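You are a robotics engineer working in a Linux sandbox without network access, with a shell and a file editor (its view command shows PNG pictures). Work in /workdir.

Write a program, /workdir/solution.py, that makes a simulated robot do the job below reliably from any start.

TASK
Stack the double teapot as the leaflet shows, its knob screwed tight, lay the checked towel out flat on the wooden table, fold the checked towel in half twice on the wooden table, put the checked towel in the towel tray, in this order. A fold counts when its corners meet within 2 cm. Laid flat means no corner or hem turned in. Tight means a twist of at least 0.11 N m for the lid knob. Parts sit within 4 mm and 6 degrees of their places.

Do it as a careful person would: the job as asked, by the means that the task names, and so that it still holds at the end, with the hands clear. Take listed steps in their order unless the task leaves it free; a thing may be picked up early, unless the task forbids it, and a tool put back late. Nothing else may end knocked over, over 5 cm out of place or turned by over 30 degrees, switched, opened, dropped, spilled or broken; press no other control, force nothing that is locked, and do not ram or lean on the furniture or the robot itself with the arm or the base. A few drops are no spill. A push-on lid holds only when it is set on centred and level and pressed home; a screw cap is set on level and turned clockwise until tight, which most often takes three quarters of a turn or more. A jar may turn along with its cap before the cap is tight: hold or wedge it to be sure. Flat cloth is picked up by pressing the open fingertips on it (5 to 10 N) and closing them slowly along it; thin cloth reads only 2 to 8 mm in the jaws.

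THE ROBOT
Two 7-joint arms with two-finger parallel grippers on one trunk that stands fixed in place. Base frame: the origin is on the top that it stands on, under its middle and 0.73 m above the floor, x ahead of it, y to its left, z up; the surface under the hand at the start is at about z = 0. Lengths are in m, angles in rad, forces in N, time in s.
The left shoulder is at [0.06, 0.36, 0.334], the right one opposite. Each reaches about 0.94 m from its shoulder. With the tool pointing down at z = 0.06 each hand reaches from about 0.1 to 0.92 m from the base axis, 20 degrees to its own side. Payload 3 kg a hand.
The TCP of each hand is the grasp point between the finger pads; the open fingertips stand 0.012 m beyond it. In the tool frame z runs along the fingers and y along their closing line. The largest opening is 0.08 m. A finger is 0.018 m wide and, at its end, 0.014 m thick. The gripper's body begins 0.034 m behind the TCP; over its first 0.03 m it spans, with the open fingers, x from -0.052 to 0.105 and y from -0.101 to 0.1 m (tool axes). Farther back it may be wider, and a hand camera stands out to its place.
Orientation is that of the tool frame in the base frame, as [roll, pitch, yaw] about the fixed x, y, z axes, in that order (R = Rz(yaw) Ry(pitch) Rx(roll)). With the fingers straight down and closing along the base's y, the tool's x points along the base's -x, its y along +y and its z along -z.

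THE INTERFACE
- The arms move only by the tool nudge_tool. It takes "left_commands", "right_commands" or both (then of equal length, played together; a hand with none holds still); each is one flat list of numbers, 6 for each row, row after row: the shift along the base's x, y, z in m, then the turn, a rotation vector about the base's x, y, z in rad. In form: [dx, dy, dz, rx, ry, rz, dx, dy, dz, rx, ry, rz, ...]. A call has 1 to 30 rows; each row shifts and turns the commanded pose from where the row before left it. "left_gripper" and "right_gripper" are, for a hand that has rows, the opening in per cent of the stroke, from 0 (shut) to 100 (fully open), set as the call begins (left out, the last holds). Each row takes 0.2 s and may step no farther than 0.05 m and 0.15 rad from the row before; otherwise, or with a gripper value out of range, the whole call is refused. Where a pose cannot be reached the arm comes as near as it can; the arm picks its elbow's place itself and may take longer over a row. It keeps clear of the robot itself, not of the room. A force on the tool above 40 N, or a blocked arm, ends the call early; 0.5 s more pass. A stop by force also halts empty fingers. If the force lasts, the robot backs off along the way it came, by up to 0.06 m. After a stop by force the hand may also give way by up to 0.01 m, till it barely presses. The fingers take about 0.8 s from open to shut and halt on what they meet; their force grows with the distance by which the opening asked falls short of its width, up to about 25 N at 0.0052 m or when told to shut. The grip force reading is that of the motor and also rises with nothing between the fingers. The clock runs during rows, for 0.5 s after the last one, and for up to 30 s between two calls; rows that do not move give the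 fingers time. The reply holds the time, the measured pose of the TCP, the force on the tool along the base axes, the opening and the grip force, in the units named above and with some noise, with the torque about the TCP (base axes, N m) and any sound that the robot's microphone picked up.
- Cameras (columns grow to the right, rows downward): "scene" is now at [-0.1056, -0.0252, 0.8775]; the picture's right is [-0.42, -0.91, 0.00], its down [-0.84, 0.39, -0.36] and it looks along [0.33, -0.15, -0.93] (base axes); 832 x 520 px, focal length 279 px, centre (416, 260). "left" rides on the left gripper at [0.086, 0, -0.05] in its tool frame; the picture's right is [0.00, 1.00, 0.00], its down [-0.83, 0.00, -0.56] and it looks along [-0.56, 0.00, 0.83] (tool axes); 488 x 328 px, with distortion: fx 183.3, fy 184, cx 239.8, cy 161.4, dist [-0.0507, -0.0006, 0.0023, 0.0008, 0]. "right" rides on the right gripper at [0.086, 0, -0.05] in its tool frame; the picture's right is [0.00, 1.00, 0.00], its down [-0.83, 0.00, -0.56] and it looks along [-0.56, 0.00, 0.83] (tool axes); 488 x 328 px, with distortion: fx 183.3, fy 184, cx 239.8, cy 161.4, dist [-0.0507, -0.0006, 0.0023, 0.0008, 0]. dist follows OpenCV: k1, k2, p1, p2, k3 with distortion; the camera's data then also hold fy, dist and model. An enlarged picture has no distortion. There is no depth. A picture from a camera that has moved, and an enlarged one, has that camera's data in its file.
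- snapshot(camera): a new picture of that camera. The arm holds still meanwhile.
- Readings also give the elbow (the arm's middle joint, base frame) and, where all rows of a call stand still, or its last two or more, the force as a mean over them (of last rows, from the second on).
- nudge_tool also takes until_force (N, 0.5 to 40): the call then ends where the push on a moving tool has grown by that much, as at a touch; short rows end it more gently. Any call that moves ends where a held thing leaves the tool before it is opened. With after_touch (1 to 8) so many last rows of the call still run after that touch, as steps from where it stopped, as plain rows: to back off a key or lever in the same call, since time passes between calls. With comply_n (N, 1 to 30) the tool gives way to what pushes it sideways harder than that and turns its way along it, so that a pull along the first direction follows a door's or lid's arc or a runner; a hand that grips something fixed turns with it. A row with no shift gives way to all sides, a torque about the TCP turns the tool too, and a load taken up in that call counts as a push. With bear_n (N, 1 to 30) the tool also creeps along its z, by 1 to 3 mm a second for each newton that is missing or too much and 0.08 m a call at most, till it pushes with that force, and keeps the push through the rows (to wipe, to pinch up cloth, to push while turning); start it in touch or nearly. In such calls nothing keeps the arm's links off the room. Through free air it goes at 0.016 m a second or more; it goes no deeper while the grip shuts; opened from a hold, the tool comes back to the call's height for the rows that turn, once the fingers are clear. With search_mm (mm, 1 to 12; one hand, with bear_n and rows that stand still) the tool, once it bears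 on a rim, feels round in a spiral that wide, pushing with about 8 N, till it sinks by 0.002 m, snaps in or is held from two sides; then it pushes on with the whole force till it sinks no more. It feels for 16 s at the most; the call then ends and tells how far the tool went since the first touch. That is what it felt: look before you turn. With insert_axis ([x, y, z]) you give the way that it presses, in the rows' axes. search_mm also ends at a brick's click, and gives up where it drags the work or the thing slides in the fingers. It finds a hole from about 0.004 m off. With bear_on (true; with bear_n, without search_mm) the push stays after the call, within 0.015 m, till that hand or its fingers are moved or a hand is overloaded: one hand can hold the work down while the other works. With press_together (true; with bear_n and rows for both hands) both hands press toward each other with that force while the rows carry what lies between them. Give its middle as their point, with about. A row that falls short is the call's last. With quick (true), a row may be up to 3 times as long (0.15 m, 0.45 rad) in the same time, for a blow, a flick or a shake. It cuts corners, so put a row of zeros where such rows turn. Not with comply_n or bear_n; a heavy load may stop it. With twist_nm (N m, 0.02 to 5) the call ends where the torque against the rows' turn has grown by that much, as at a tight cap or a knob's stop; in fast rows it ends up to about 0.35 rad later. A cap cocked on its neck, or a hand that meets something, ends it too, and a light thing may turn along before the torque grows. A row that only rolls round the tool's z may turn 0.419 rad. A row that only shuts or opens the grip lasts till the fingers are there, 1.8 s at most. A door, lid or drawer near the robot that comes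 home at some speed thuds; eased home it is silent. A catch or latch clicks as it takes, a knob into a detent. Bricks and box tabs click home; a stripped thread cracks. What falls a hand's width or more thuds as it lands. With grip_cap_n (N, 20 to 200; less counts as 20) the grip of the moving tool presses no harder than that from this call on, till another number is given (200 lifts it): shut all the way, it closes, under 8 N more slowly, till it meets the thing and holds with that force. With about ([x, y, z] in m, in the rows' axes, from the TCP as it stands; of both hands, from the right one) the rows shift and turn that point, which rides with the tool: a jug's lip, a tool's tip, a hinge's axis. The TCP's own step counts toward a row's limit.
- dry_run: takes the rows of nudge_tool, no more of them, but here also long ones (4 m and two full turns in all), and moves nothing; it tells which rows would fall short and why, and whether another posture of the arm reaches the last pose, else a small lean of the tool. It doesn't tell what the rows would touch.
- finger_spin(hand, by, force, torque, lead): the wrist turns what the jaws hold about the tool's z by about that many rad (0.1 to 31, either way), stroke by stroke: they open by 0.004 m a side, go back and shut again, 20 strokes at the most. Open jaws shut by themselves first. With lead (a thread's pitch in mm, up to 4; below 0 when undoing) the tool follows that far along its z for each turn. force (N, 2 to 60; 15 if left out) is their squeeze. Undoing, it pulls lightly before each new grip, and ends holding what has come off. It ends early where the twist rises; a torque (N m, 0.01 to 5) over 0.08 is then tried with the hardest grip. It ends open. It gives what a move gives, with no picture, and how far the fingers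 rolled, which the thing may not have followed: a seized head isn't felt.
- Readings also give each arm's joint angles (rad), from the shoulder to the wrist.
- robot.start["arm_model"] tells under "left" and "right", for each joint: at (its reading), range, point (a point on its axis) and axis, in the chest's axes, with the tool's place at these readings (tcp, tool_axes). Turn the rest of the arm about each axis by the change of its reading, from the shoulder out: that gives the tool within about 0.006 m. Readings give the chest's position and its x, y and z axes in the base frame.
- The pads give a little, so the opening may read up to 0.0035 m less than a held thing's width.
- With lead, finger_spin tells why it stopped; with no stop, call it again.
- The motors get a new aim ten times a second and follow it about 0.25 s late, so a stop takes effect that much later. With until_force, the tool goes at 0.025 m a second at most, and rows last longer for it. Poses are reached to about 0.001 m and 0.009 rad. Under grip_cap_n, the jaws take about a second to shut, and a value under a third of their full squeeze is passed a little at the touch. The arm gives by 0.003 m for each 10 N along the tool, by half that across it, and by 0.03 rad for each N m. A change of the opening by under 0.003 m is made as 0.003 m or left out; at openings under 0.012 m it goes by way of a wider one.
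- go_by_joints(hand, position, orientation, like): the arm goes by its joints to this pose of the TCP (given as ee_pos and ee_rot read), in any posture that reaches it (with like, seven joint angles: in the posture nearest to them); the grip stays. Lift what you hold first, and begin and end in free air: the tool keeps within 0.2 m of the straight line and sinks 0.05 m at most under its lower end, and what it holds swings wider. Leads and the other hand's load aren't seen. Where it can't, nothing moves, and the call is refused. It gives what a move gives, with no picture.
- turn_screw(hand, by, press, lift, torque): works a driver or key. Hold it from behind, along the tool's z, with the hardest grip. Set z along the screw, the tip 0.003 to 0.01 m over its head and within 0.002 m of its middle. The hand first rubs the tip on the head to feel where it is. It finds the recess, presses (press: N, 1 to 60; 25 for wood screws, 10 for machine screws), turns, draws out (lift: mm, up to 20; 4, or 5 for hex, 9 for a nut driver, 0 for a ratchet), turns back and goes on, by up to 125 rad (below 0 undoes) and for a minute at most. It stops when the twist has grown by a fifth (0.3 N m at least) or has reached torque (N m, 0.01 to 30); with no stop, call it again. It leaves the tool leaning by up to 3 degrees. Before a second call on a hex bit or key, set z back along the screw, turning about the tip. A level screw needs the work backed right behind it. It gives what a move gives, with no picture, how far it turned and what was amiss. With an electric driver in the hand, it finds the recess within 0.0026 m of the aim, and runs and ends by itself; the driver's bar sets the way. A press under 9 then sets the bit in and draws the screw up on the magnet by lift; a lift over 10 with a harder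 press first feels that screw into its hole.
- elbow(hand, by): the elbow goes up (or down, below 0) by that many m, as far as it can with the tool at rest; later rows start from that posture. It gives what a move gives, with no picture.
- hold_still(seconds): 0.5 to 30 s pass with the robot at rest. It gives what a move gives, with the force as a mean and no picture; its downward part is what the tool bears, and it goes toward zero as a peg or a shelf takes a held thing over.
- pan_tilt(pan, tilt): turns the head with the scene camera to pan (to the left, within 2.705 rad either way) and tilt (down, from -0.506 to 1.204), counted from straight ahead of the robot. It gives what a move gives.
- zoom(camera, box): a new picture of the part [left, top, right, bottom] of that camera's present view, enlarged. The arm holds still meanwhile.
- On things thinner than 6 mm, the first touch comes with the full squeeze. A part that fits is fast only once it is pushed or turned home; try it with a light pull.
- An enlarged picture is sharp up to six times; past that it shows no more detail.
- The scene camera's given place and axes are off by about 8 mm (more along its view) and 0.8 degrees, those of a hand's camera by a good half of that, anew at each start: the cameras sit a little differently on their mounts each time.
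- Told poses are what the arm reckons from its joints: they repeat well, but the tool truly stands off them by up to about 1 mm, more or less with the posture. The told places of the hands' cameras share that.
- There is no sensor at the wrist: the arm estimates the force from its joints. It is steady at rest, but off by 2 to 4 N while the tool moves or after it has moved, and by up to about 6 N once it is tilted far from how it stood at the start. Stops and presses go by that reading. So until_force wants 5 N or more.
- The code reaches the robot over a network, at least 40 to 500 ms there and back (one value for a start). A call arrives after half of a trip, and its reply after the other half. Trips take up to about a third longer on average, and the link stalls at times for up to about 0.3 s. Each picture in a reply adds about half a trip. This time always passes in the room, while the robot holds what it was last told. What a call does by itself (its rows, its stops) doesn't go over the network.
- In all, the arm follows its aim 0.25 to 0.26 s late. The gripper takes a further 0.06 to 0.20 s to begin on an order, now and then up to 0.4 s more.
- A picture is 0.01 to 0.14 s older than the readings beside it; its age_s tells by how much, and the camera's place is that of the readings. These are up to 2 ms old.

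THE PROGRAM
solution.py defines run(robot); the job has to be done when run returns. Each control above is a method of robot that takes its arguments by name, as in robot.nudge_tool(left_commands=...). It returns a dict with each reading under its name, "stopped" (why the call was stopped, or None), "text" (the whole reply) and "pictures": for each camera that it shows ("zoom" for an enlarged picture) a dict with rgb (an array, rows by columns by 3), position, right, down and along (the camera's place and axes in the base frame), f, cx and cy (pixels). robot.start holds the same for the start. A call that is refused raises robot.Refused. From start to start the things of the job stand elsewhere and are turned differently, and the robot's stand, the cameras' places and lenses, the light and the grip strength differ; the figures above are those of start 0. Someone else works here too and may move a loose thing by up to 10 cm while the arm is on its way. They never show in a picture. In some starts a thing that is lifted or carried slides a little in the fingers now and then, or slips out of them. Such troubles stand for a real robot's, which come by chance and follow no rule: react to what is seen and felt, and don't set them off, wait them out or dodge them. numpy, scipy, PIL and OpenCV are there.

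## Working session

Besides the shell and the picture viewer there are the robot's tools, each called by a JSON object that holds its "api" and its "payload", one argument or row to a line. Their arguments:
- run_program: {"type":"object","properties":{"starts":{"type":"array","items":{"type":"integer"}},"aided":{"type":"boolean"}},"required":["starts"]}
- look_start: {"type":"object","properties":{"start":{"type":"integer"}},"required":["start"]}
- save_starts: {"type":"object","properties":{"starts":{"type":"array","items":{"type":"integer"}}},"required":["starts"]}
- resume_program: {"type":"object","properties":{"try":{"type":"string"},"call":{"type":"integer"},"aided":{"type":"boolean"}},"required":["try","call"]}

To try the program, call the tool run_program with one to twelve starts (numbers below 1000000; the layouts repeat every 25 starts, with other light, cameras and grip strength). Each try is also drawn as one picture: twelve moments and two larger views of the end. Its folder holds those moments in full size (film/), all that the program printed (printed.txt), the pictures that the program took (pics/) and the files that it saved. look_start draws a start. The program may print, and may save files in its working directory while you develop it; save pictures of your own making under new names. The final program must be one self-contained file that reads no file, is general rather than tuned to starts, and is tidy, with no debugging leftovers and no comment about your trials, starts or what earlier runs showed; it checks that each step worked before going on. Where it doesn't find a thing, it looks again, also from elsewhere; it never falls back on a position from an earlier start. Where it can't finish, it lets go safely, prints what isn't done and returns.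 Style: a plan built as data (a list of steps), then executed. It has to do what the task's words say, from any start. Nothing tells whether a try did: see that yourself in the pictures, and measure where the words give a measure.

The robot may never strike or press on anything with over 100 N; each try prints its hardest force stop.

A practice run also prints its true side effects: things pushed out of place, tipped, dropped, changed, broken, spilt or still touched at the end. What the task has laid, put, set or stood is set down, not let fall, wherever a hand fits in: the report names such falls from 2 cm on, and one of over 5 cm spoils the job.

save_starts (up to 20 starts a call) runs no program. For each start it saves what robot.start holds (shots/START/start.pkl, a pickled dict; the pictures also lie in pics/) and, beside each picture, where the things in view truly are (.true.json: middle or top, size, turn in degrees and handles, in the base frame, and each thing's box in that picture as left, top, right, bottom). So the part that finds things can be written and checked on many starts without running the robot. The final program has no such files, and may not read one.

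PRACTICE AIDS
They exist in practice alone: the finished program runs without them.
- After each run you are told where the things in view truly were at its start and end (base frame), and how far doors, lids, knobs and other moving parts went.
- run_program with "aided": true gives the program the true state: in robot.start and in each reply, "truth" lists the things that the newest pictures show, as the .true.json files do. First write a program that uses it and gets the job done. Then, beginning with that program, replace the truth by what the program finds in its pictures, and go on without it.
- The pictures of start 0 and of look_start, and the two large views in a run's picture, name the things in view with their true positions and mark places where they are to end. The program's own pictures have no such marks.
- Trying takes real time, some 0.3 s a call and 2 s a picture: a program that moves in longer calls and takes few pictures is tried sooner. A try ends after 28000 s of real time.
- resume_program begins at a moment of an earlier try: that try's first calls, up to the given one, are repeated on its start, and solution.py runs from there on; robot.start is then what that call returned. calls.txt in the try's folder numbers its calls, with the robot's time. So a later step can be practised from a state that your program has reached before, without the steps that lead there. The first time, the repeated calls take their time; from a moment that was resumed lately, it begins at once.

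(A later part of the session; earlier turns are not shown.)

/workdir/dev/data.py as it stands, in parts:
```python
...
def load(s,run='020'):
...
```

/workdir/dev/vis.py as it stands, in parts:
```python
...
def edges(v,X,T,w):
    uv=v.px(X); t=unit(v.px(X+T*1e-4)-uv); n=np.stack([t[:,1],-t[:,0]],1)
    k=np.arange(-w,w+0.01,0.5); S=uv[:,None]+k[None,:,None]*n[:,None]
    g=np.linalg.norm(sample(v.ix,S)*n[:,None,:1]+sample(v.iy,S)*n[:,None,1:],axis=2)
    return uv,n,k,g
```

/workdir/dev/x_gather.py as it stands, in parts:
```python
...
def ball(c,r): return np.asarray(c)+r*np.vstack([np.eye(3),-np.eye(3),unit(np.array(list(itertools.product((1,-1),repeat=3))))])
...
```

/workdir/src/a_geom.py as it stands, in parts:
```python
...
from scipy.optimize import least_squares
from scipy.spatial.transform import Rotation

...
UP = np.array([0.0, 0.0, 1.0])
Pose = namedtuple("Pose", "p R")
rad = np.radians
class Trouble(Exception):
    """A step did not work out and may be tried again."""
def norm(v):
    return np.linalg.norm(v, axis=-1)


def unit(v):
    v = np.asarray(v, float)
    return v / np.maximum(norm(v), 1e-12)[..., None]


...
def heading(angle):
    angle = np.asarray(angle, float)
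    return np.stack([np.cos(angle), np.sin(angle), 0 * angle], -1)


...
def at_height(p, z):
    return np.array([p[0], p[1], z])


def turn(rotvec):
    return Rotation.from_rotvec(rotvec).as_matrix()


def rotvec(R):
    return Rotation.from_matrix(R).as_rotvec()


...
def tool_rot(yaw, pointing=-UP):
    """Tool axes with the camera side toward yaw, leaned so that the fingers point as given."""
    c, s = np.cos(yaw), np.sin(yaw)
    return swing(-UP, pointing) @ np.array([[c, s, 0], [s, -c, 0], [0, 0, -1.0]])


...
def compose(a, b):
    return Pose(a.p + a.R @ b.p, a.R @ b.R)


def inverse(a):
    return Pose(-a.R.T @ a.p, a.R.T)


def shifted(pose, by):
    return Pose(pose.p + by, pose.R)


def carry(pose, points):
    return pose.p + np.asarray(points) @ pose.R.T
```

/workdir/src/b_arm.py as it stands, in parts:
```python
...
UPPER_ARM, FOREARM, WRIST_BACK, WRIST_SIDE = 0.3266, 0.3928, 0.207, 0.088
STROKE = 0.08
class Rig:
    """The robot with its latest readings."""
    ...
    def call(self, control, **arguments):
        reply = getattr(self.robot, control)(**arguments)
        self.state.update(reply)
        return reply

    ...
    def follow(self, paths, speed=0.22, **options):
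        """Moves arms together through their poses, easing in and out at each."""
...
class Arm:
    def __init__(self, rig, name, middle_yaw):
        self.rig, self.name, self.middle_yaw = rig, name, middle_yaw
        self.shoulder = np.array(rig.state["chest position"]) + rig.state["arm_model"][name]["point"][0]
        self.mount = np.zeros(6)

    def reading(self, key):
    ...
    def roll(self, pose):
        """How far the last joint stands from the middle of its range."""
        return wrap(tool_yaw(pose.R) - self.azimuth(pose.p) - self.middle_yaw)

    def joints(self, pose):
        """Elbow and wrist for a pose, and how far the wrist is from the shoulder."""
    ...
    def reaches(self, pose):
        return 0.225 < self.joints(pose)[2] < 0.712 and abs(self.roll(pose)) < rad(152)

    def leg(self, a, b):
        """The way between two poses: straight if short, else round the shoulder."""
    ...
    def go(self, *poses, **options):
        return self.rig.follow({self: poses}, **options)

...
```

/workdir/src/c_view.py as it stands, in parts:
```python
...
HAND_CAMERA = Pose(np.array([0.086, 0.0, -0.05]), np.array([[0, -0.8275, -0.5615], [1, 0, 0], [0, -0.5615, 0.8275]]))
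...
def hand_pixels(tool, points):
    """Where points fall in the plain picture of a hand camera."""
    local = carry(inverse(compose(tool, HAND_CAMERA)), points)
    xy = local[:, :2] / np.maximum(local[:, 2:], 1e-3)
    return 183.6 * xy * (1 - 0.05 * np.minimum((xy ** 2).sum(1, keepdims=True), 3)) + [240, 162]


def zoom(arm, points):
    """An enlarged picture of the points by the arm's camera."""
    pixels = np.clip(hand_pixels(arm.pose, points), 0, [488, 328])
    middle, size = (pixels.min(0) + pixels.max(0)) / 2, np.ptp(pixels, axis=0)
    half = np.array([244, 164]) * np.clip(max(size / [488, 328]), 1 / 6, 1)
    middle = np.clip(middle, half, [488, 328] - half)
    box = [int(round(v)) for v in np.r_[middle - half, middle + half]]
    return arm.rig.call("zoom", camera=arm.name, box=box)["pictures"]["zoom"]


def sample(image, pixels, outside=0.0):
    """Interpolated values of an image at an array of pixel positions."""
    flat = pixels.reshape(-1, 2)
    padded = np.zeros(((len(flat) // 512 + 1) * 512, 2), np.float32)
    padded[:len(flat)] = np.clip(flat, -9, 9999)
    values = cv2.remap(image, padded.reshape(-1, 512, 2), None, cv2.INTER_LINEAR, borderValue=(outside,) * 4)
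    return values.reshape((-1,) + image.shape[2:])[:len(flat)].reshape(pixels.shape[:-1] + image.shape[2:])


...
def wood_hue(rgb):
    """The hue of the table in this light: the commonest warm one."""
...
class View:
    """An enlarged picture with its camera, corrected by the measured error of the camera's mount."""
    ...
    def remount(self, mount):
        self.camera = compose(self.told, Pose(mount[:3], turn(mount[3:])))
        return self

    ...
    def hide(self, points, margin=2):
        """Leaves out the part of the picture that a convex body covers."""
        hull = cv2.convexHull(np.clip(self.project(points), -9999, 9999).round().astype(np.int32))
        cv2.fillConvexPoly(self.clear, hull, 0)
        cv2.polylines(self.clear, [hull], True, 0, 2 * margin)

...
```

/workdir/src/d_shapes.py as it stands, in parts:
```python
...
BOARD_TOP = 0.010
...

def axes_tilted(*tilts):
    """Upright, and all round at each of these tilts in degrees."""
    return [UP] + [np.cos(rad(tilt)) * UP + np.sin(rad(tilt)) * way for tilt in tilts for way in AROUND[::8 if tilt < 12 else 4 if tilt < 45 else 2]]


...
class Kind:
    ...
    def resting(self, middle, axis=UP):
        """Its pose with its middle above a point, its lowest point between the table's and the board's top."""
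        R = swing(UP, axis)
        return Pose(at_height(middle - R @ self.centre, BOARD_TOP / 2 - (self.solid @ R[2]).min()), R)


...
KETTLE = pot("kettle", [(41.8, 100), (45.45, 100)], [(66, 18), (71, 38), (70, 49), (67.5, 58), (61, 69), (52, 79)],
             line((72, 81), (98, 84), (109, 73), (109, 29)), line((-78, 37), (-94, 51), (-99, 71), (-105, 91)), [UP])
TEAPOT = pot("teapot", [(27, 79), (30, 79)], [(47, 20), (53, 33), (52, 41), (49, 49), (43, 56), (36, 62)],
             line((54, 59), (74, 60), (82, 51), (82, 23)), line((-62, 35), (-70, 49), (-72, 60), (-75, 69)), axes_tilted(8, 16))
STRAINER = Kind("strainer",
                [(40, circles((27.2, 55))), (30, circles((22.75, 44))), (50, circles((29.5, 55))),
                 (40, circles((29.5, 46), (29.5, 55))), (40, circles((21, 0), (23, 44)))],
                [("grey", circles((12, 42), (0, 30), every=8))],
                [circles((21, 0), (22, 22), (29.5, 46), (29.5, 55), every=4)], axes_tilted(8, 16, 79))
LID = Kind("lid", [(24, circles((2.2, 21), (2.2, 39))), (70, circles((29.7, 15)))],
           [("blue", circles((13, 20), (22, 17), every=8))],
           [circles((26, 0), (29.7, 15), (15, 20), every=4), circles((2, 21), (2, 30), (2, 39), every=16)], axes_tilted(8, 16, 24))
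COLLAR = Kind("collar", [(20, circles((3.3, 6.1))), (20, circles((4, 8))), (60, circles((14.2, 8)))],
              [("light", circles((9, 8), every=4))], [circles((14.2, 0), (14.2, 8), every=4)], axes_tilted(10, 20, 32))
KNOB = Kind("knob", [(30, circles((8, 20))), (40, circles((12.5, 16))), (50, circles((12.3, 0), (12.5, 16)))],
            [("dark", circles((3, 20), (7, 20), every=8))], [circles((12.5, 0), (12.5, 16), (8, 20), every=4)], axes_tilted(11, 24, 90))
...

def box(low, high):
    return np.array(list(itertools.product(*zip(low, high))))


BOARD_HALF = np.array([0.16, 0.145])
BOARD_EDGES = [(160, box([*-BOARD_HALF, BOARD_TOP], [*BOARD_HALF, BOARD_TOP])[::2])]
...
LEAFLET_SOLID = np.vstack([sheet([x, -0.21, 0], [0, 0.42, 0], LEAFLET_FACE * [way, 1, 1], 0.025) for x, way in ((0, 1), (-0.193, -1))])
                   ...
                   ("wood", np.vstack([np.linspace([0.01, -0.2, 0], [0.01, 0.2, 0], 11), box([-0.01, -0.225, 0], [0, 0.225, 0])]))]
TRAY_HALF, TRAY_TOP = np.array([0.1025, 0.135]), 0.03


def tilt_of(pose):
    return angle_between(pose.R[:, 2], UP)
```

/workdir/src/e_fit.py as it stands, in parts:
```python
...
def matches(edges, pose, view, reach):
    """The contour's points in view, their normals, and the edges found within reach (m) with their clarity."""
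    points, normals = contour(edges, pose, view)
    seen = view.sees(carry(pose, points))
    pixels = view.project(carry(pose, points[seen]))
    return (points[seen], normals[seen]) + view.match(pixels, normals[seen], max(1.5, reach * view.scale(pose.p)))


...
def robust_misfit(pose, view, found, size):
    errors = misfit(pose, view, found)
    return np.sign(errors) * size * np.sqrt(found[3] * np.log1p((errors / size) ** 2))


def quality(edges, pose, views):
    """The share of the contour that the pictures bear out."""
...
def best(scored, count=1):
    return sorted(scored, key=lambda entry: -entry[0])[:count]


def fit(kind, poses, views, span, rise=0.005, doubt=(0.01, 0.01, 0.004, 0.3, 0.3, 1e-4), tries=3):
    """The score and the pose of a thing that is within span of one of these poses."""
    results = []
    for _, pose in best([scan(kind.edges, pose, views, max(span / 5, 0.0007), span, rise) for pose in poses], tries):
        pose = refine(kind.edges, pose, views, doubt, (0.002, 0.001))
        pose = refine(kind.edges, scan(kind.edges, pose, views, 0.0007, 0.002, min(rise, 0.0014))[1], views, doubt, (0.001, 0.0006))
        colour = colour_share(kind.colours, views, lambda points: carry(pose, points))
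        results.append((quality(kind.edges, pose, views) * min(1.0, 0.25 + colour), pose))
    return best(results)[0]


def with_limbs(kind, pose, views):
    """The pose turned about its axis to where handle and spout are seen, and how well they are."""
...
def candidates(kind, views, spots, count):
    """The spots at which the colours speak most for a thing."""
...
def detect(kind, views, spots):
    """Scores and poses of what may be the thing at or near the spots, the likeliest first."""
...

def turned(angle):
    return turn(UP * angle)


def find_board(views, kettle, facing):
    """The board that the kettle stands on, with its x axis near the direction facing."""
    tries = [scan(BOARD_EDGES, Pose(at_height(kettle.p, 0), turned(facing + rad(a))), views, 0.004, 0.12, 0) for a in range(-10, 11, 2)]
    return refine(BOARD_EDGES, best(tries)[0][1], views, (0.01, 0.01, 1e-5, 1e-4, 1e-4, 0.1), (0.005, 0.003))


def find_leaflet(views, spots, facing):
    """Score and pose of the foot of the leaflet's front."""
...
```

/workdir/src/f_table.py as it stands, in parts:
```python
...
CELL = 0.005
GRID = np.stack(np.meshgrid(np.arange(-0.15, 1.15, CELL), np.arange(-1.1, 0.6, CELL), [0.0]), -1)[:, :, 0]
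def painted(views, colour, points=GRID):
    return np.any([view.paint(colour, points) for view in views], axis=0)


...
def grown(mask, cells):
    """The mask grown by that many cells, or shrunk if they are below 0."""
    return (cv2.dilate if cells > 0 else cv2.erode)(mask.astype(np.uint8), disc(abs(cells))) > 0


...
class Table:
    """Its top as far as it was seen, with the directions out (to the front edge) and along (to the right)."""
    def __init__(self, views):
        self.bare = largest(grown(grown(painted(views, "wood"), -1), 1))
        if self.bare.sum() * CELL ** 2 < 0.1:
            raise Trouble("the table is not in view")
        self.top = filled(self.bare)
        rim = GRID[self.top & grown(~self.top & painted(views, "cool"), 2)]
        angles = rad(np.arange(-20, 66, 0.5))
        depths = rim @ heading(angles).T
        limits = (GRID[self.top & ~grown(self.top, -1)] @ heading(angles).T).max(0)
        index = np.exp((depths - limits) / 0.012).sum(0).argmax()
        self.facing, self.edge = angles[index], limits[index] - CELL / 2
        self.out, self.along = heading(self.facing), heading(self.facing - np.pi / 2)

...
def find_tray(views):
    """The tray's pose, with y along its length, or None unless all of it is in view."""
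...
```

```bash
cd /workdir && python - <<'EOF'
s=open('/workdir/src/f_table.py').read()
s=s.replace('''        rim = GRID[self.top & grown(~self.top & painted(views, "cool"), 2)]
''','''        rim = GRID[self.bare & grown(~self.bare & painted(views, "cool") & ~grown(self.top, -5), 2)]
''').replace('''        limits = (GRID[self.top & ~grown(self.top, -1)] @ heading(angles).T).max(0)
        index = np.exp((depths - limits) / 0.012).sum(0).argmax()
        self.facing, self.edge = angles[index], limits[index] - CELL / 2
''','''        limits = np.percentile(depths, 95, axis=0)
        index = np.exp(-np.abs(depths - limits) / 0.012).sum(0).argmax()
        self.facing, self.edge = angles[index], np.median(depths[depths[:, index] > limits[index] - 0.025, index]) + CELL / 2
''')
open('/workdir/src/f_table.py','w').write(s)
s=open('/workdir/src/a_geom.py').read()
s=s.replace("from scipy.spatial.transform","from scipy.spatial import cKDTree\nfrom scipy.spatial.transform")
s=s.replace('''def rotvec(R)''','''def turned(angle):
    return turn(UP * angle)


def rotvec(R)''')
open('/workdir/src/a_geom.py','w').write(s)
s=open('/workdir/src/e_fit.py').read()
s=s.replace('''def turned(angle):
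    return turn(UP * angle)


''','')
s=s.replace('''def fit(kind, poses, views, span, rise=0.005, doubt=(0.01, 0.01, 0.004, 0.3, 0.3, 1e-4), tries=3):''','''FREE, LEVEL, FLAT = ((0.01, 0.01, rise, tip, tip, 1e-4) for rise, tip in ((0.004, 0.3), (0.004, 0.001), (0.00005, 0.001)))


def fit(kind, poses, views, span, rise=0.005, doubt=FREE, tries=3):''')
open('/workdir/src/e_fit.py','w').write(s)
s=open('/workdir/src/b_arm.py').read()
s=s.replace("        self.mount = np.zeros(6)\n","        self.mount, self.wood, self.load = np.zeros(6), None, None\n")
open('/workdir/src/b_arm.py','w').write(s)
s=open('/workdir/src/c_view.py').read()
i=s.index('def zoom(');j=s.index('def sample(')
s=s[:i]+s[j:]
s+='''def hand_boxes(gap):
    """The hand as boxes (low and high corners) in the tool's frame; the fingers come first."""
    fingers = [((-wide, gap / 2, back), (wide, gap / 2 + thick, front))
               for wide, thick, back, front in ((0.009, 0.016, -0.01, 0.012), (0.011, 0.027, -0.034, -0.01))]
    fingers += [((low[0], -high[1], low[2]), (high[0], -low[1], high[2])) for low, high in fingers]
    return np.array(fingers + [((-0.027, -0.101, -0.11), (0.027, 0.101, -0.034)), ((-0.052, -0.02, -0.11), (0, 0.02, -0.034)),
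                               ((0, -0.025, -0.11), (0.112, 0.025, -0.034)), ((-0.046, -0.046, -0.2), (0.046, 0.046, -0.11))])


def box(low, high):
    return np.array(list(itertools.product(*zip(low, high))))


def look(arm, points=None):
    """An enlarged picture of the points, or of all in sight, by the arm's camera."""
    pixels = np.array([[0, 0], [488, 328]]) if points is None else np.clip(hand_pixels(arm.pose, points), 0, [488, 328])
    middle, size = (pixels.min(0) + pixels.max(0)) / 2, np.ptp(pixels, axis=0)
    half = np.array([244, 164]) * np.clip(max(size / [488, 328]), 1 / 6, 1)
    middle = np.clip(middle, half, [488, 328] - half)
    frame = [int(round(v)) for v in np.r_[middle - half, middle + half]]
    picture = arm.rig.call("zoom", camera=arm.name, box=frame)["pictures"]["zoom"]
    if arm.wood is None:
        arm.wood = wood_hue(picture["rgb"])
    view = View(picture, arm.mount, arm.wood)
    for low, high in hand_boxes(arm.gap)[:4]:
        view.hide(carry(arm.pose, box(low, high)), 4)
    return view


'''
open('/workdir/src/c_view.py','w').write(s)
s=open('/workdir/src/d_shapes.py').read()
s=s.replace('''def box(low, high):
    return np.array(list(itertools.product(*zip(low, high))))


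''','')
s=s.replace('''TRAY_HALF, TRAY_TOP = np.array([0.1025, 0.135]), 0.03
''','''TRAY_HALF, TRAY_TOP = np.array([0.1025, 0.135]), 0.03
TRAY_RIM = np.vstack([np.linspace(a, b, 25) for a, b in itertools.combinations(box([*-TRAY_HALF, TRAY_TOP], [*TRAY_HALF, TRAY_TOP])[::2], 2)
                      if (a == b).sum() == 2])
''')
s=s.replace('''def axes_tilted''','''def ball(middle, radius):
    return middle + radius * unit(box([-1] * 3, [1] * 3).tolist() + np.vstack([np.eye(3), -np.eye(3)]).tolist())


def axes_tilted''')
open('/workdir/src/d_shapes.py','w').write(s)
EOF
cat > src/g_scene.py <<'EOF'
# ---------------------------------------------------------------- what stands where, and ways round it

def box_distance(points, low, high):
    beyond = np.maximum(low - points, points - high)
    return norm(np.maximum(beyond, 0)) + np.minimum(beyond.max(-1), 0)


def segment_distance(points, a, b):
    share = np.clip((points - a) @ (b - a) / ((b - a) @ (b - a) + 1e-12), 0, 1)
    return norm(points - a - share[:, None] * (b - a))


def within_reach(arm, pose):
    """The pose, drawn toward the shoulder or pushed from it till the arm reaches it."""
    for _ in range(40):
        span = arm.joints(pose)[2]
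        if 0.23 < span < 0.708:
            break
        pose = shifted(pose, 0.008 * np.sign(0.5 - span) * heading(arm.azimuth(pose.p)))
    return pose


class Scene:
    """The robot and all that it knows of the table."""

    def __init__(self, robot):
        self.rig = Rig(robot)
        self.left, self.right = self.rig.left, self.rig.right
        self.table = self.board = self.leaflet = self.tray = None
        self.things, self.stacked = {}, [KETTLE]

    def obstacles(self, things=None, without=()):
        """Points on all that stands on the table."""
        things = self.things if things is None else things
        solids = [(pose, kind.solid) for kind, pose in things.items() if kind not in without]
        solids += [(self.leaflet, LEAFLET_SOLID), (self.tray, TRAY_RIM)]
        return np.vstack([-UP] + [carry(pose, points) for pose, points in solids if pose is not None])

    def off_board(self, points):
        """How far points are outside the board's outline."""
        if self.board is None:
            return np.ones(points.shape[:-1])
        return box_distance(carry(inverse(self.board), points)[..., :2], -BOARD_HALF, BOARD_HALF)

    def headroom(self, tool, gap):
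        """How far the fingers, and the rest of the hand, are above table and board."""
        corners = carry(tool, np.array([box(*corner) for corner in hand_boxes(gap)]))
        heights = (corners[..., 2] - BOARD_TOP * (self.off_board(corners) < 0.003)).min(1)
        return heights[:4].min(), heights[4:].min()

    def room(self, arm, tool, gap, points):
        """The least distance from the hand and the arm to the points."""
        elbow, wrist, _ = arm.joints(tool)
        knuckle = tool.p - WRIST_BACK * tool.R[:, 2]
        links = min(segment_distance(points, a, b).min() - radius
                    for a, b, radius in ((knuckle, wrist, 0.065), (wrist, elbow, 0.07), (elbow, arm.shoulder, 0.08)))
        local = carry(inverse(tool), points[norm(points - tool.p) < 0.25])
        hand = box_distance(local[:, None], *hand_boxes(gap).transpose(1, 0, 2)).min(initial=0.1)
        return min(links, hand, wrist[2] - 0.08, self.headroom(tool, gap)[1])

    def travel(self, arm, goal, **options):
        """Moves the arm to the goal by the lowest way that is clear, also for what it holds."""
        points, gap = self.obstacles(), max(arm.gap, options.get("gap", 0))
        tree, ways = cKDTree(points), []

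        def room(tool):
            held = 1.0 if arm.load is None else tree.query(carry(compose(tool, arm.load.pose), arm.load.kind.solid))[0].min()
            return min(held, self.room(arm, tool, gap, points))

        start = arm.pose
        ends = [(end.p, 0.7 * room(end) - 0.001) for end in (start, goal)]
        for height in (0, 0.12, 0.17, 0.22, 0.27, 0.32, 0.38):
            stops = [within_reach(arm, Pose(at_height(end.p, height), end.R)) for end in (start, goal) if height > end.p[2] + 0.01] + [goal]
            poses = [arm.leg(a, b)(u) for a, b in zip([start] + stops, stops)
                     for u in np.linspace(0, 1, 3 + int(norm(b.p - a.p) / 0.02 + abs(arm.roll(b) - arm.roll(a)) / 0.2))]
            slack = min(room(pose) - min([0.02] + [least + 0.15 * norm(pose.p - p) for p, least in ends]) for pose in poses)
            ways.append((slack, stops))
            if slack >= 0:
                break
        slack, stops = best(ways)[0]
        if slack < -0.012:
            raise Trouble("no clear way for the %s arm" % arm.name)
        arm.go(*stops, **options)


EOF
cat > src/h_survey.py <<'EOF'
# ---------------------------------------------------------------- looking for the things

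PARTS = [TEAPOT, LID, STRAINER, COLLAR, KNOB]
SURE = 0.33
PARKED = Pose(np.array([0.46, 0.36, 0.38]), tool_rot(np.pi))
# Poses from which the kettle's rim shows how the camera sits: yaw from the arm's direction, height, shift in the tool's x and y.
RIM_VIEWS = [(225, 0.29, -0.06, 0), (320, 0.21, -0.02, 0.03), (225, 0.17, 0, -0.02), (115, 0.21, -0.01, 0.03)]


def overhead(scene, point, height=0.44):
    """A pose of the right hand from which its camera looks nearly straight down on the point."""
    out = scene.table.out
    return within_reach(scene.right, Pose(at_height(point - 0.03 * out, height), tool_rot(scene.table.facing + np.pi, unit(-UP - 0.2 * out))))


def look_at_patch(scene, middle, along=0.185, out=0.125):
    return look(scene.right, at_height(middle, 0) + box([-along, -out, 0], [along, out, 0]) @ [scene.table.along, scene.table.out, UP])


def hide_thing(views, kind, pose):
    for view, hull in itertools.product(views, kind.hulls):
        view.hide(carry(pose, hull))


def spot_kettle(scene):
    """A wide view of the table, and about where the kettle is in it."""
    arm = scene.right
    for azimuth in rad([15, -15, 45]):
        lookout = Pose(at_height(arm.shoulder + 0.5 * heading(azimuth), 0.47), tool_rot(azimuth + rad(190), unit(-UP - 0.2 * heading(azimuth))))
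        scene.rig.follow({hand: [within_reach(hand, Pose(at_height(hand.pose.p, max(hand.pose.p[2], 0.38)), hand.pose.R)), goal]
                          for hand, goal in ((arm, lookout), (scene.left, PARKED))}, gap=STROKE)
        view = look(arm)
        scene.table = Table([view])
        spots = candidates(KETTLE, [view], scene.table.spots(arm.shoulder, 0.9, 2), 1)
        if spots:
            return view, spots[0]
    raise Trouble("the kettle is not in view")


def calibrate(scene):
    """Measures the kettle's place and the error of the camera's mount from views of the kettle's rim."""
    arm, kettle, rim = scene.right, scene.things[KETTLE], KETTLE.edges[:2]
    views, poses = [], []
    for yaw, height, x, y in RIM_VIEWS:
        R = tool_rot(arm.azimuth(kettle.p) + rad(yaw))
        scene.travel(arm, within_reach(arm, Pose(at_height(kettle.p, height) + R @ [x, y, 0], R)))
        views.append(look(arm, ball(kettle.p + UP * KETTLE.height, 0.062)))
        poses.append(fit(KETTLE, [shifted(kettle, UP * z) for z in (-0.008, 0, 0.008)], views[-1:], 0.016, 0.003, LEVEL)[1])

    def errors(x, found, size):
        pose = shifted(kettle, np.r_[x[6:], 0])
        return np.concatenate([robust_misfit(pose, view.remount(x[:6]), f, size) for view, f in zip(views, found)] + [x[:3] / 0.004, x[3:6] / 0.008])

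    x = np.r_[arm.mount, 0, 0]
    for size in (3.0, 0.8, 0.6):
        found = [matches(rim, pose, view, 0.0008) for pose, view in zip(poses, views)]
        x = least_squares(errors, x, args=(found, size), x_scale=0.001).x
        errors(x, found, size)
        poses = [shifted(kettle, np.r_[x[6:], 0])] * len(views)
    if min(quality(rim, poses[0], [view]) for view in views) < 0.45:
        raise Trouble("the views of the kettle do not agree")
    arm.mount, scene.things[KETTLE] = x[:6], poses[0]


def survey(scene):
    """Finds the table's edge, the board, the leaflet, the tray, the kettle and the loose parts."""
    arm = scene.right
    scene.things.clear()
    wide, spot = spot_kettle(scene)
    out, along = scene.table.out, scene.table.along
    middle = spot + 0.05 * along + 0.07 * out
    arm.go(overhead(scene, middle))
    whole = look_at_patch(scene, middle, 0.4, 0.26)
    tiles = [look_at_patch(scene, middle + 0.17 * i * along + 0.11 * j * out) for i in (-1, 1) for j in (-1, 1)]
    found = detect(KETTLE, [whole], scene.table.spots(middle, 0.4))
    if not found or found[0][0] < SURE:
        raise Trouble("the kettle is not in view")
    kettle = found[0][1]
    scene.things[KETTLE] = Pose(at_height(kettle.p + UP * 0.1 @ kettle.R.T, BOARD_TOP), np.eye(3))
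    spots = scene.table.spots(kettle.p, 0.55, 2)
    score, leaflet = find_leaflet([wide, whole], spots[(spots - kettle.p) @ out < -0.08], scene.table.facing)
    scene.leaflet = leaflet if score > 0.7 else None
    calibrate(scene)
    for view in [wide, whole] + tiles:
        view.remount(arm.mount)
    scene.table, scene.tray = Table([wide, whole]), find_tray([wide])
    scene.board = find_board([whole], scene.things[KETTLE], scene.table.facing)
    scene.things[KETTLE] = with_limbs(KETTLE, scene.things[KETTLE], tiles)[1]
    hide_thing(tiles, KETTLE, scene.things[KETTLE])
    for kind in PARTS:
        found = detect(kind, tiles, scene.table.spots(middle, 0.5))
        if found and found[0][0] > 0.4:
            scene.things[kind] = with_limbs(kind, found[0][1], tiles)[1] if kind.limbs else found[0][1]
            hide_thing(tiles, kind, scene.things[kind])
    for kind in PARTS:
        if kind not in scene.things:
            seek(scene, kind, middle, tiles)


def close_views(scene, kind, pose):
    """Two pictures of a thing from close by, taken where nothing hides it."""
    arm, middle = scene.right, carry(pose, kind.centre)
    points, options = scene.obstacles(without=[kind]), []
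    above = points[points[:, 2] > middle[2]].tolist() + [-UP]
    for yaw, rise in itertools.product(rad(np.arange(0, 360, 20)), (0.1, 0.15)):
        R = tool_rot(yaw)
        pair = [within_reach(arm, Pose(middle + R @ [-0.02, side, -rise - kind.height / 2], R)) for side in (-0.045, 0.045)]
        if not all(arm.reaches(tool) and hand_pixels(tool, middle[None])[0, 1] < 195 for tool in pair):
            continue
        room = min(scene.room(arm, tool, STROKE, points) for tool in pair)
        sight = min(segment_distance(np.array(above), middle, carry(tool, HAND_CAMERA.p)).min() for tool in pair) - kind.radius
        if room > 0.012:
            options.append((60 * min(sight, 0.005) - 0.3 * abs(arm.roll(pair[0]) - arm.roll(arm.pose)) - 6 * rise, pair))
    if not options:
        raise Trouble("no place from which to look at the " + kind.name)
    views = []
    for tool in sorted(best(options)[0][1], key=lambda tool: norm(tool.p - arm.pose.p)):
        scene.travel(arm, tool, gap=STROKE)
        views.append(look(arm, ball(middle, norm(kind.solid - kind.centre).max() + 0.015)))
    return views


def inspect(scene, kind, pose):
    """Measures a loose thing that should be near the pose; tells whether it is there."""
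    views = close_views(scene, kind, pose)
    score, pose = fit(kind, [kind.resting(carry(pose, kind.centre), axis) for axis in kind.axes], views, 0.012)
    if score > SURE:
        scene.things[kind] = with_limbs(kind, pose, views)[1] if kind.limbs else pose
    else:
        scene.things.pop(kind, None)
    return score > SURE


def seek(scene, kind, near, views=()):
    """Looks for a loose part, first near a point and then from other places over the table."""
    scene.things.pop(kind, None)
    out, along, kettle = scene.table.out, scene.table.along, scene.things[KETTLE].p
    places = [near, near + 0.12 * along] + [kettle + a * along + b * out for a, b in ((0.2, 0.12), (-0.15, 0.12), (0.2, -0.1), (-0.15, -0.1), (-0.45, 0))]
    for place in [None] * bool(views) + places:
        if place is not None:
            scene.travel(scene.right, overhead(scene, place, 0.36), gap=STROKE)
            views = [look_at_patch(scene, place, 0.21, 0.15)]
            for other, pose in scene.things.items():
                hide_thing(views, other, pose)
        for score, pose in detect(kind, views, scene.table.spots(near, 0.9))[:2]:
            if score > 0.15 and inspect(scene, kind, pose):
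                return
    raise Trouble("the %s is nowhere to be seen" % kind.name)


def locate(scene, kind):
    """The pose of a loose part as it is now."""
    last = scene.things.get(kind)
    if last is None or not inspect(scene, kind, last):
        seek(scene, kind, (last or scene.things[KETTLE]).p)
    return scene.things[kind]


EOF
python dev/t_table.py | cut -c1-60
```

```text
25 facing 0.0 0.5 edge -3 board [ 1. -3.] 0.2 0.52 leaf 0.95
26 facing -0.5 0.0 edge 11 board [ 0. -0.] 0.2 0.47 leaf 0.8
27 facing 0.0 0.0 edge 3 board [-4.  1.] 0.5 0.45 leaf 1.00 
28 facing -0.5 0.0 edge 7 board [ 1. -2.] -0.1 0.51 leaf 0.9
29 facing 0.0 0.0 edge 4 board [-0. -4.] -0.3 0.48 leaf 0.89
30 facing 0.0 0.0 edge 4 board [1. 0.] -0.0 0.54 leaf 0.94 [
31 facing 0.0 0.0 edge 8 board [ 0. -1.] -0.1 0.54 leaf 0.94
32 facing 0.0 0.0 edge 4 board [1. 0.] 0.2 0.42 leaf 0.91 [ 
33 facing 0.5 0.5 edge 0 board [-1. -3.] 0.1 0.50 leaf 0.91 
34 facing -1.0 0.0 edge 8 board [-1. -2.] -0.2 0.47 leaf 0.9
35 facing 0.0 0.0 edge 8 board [-1. -1.] -0.5 0.62 leaf 0.92
36 facing -0.5 0.0 edge 8 board [ 1. -2.] -0.1 0.63 leaf 0.9
```

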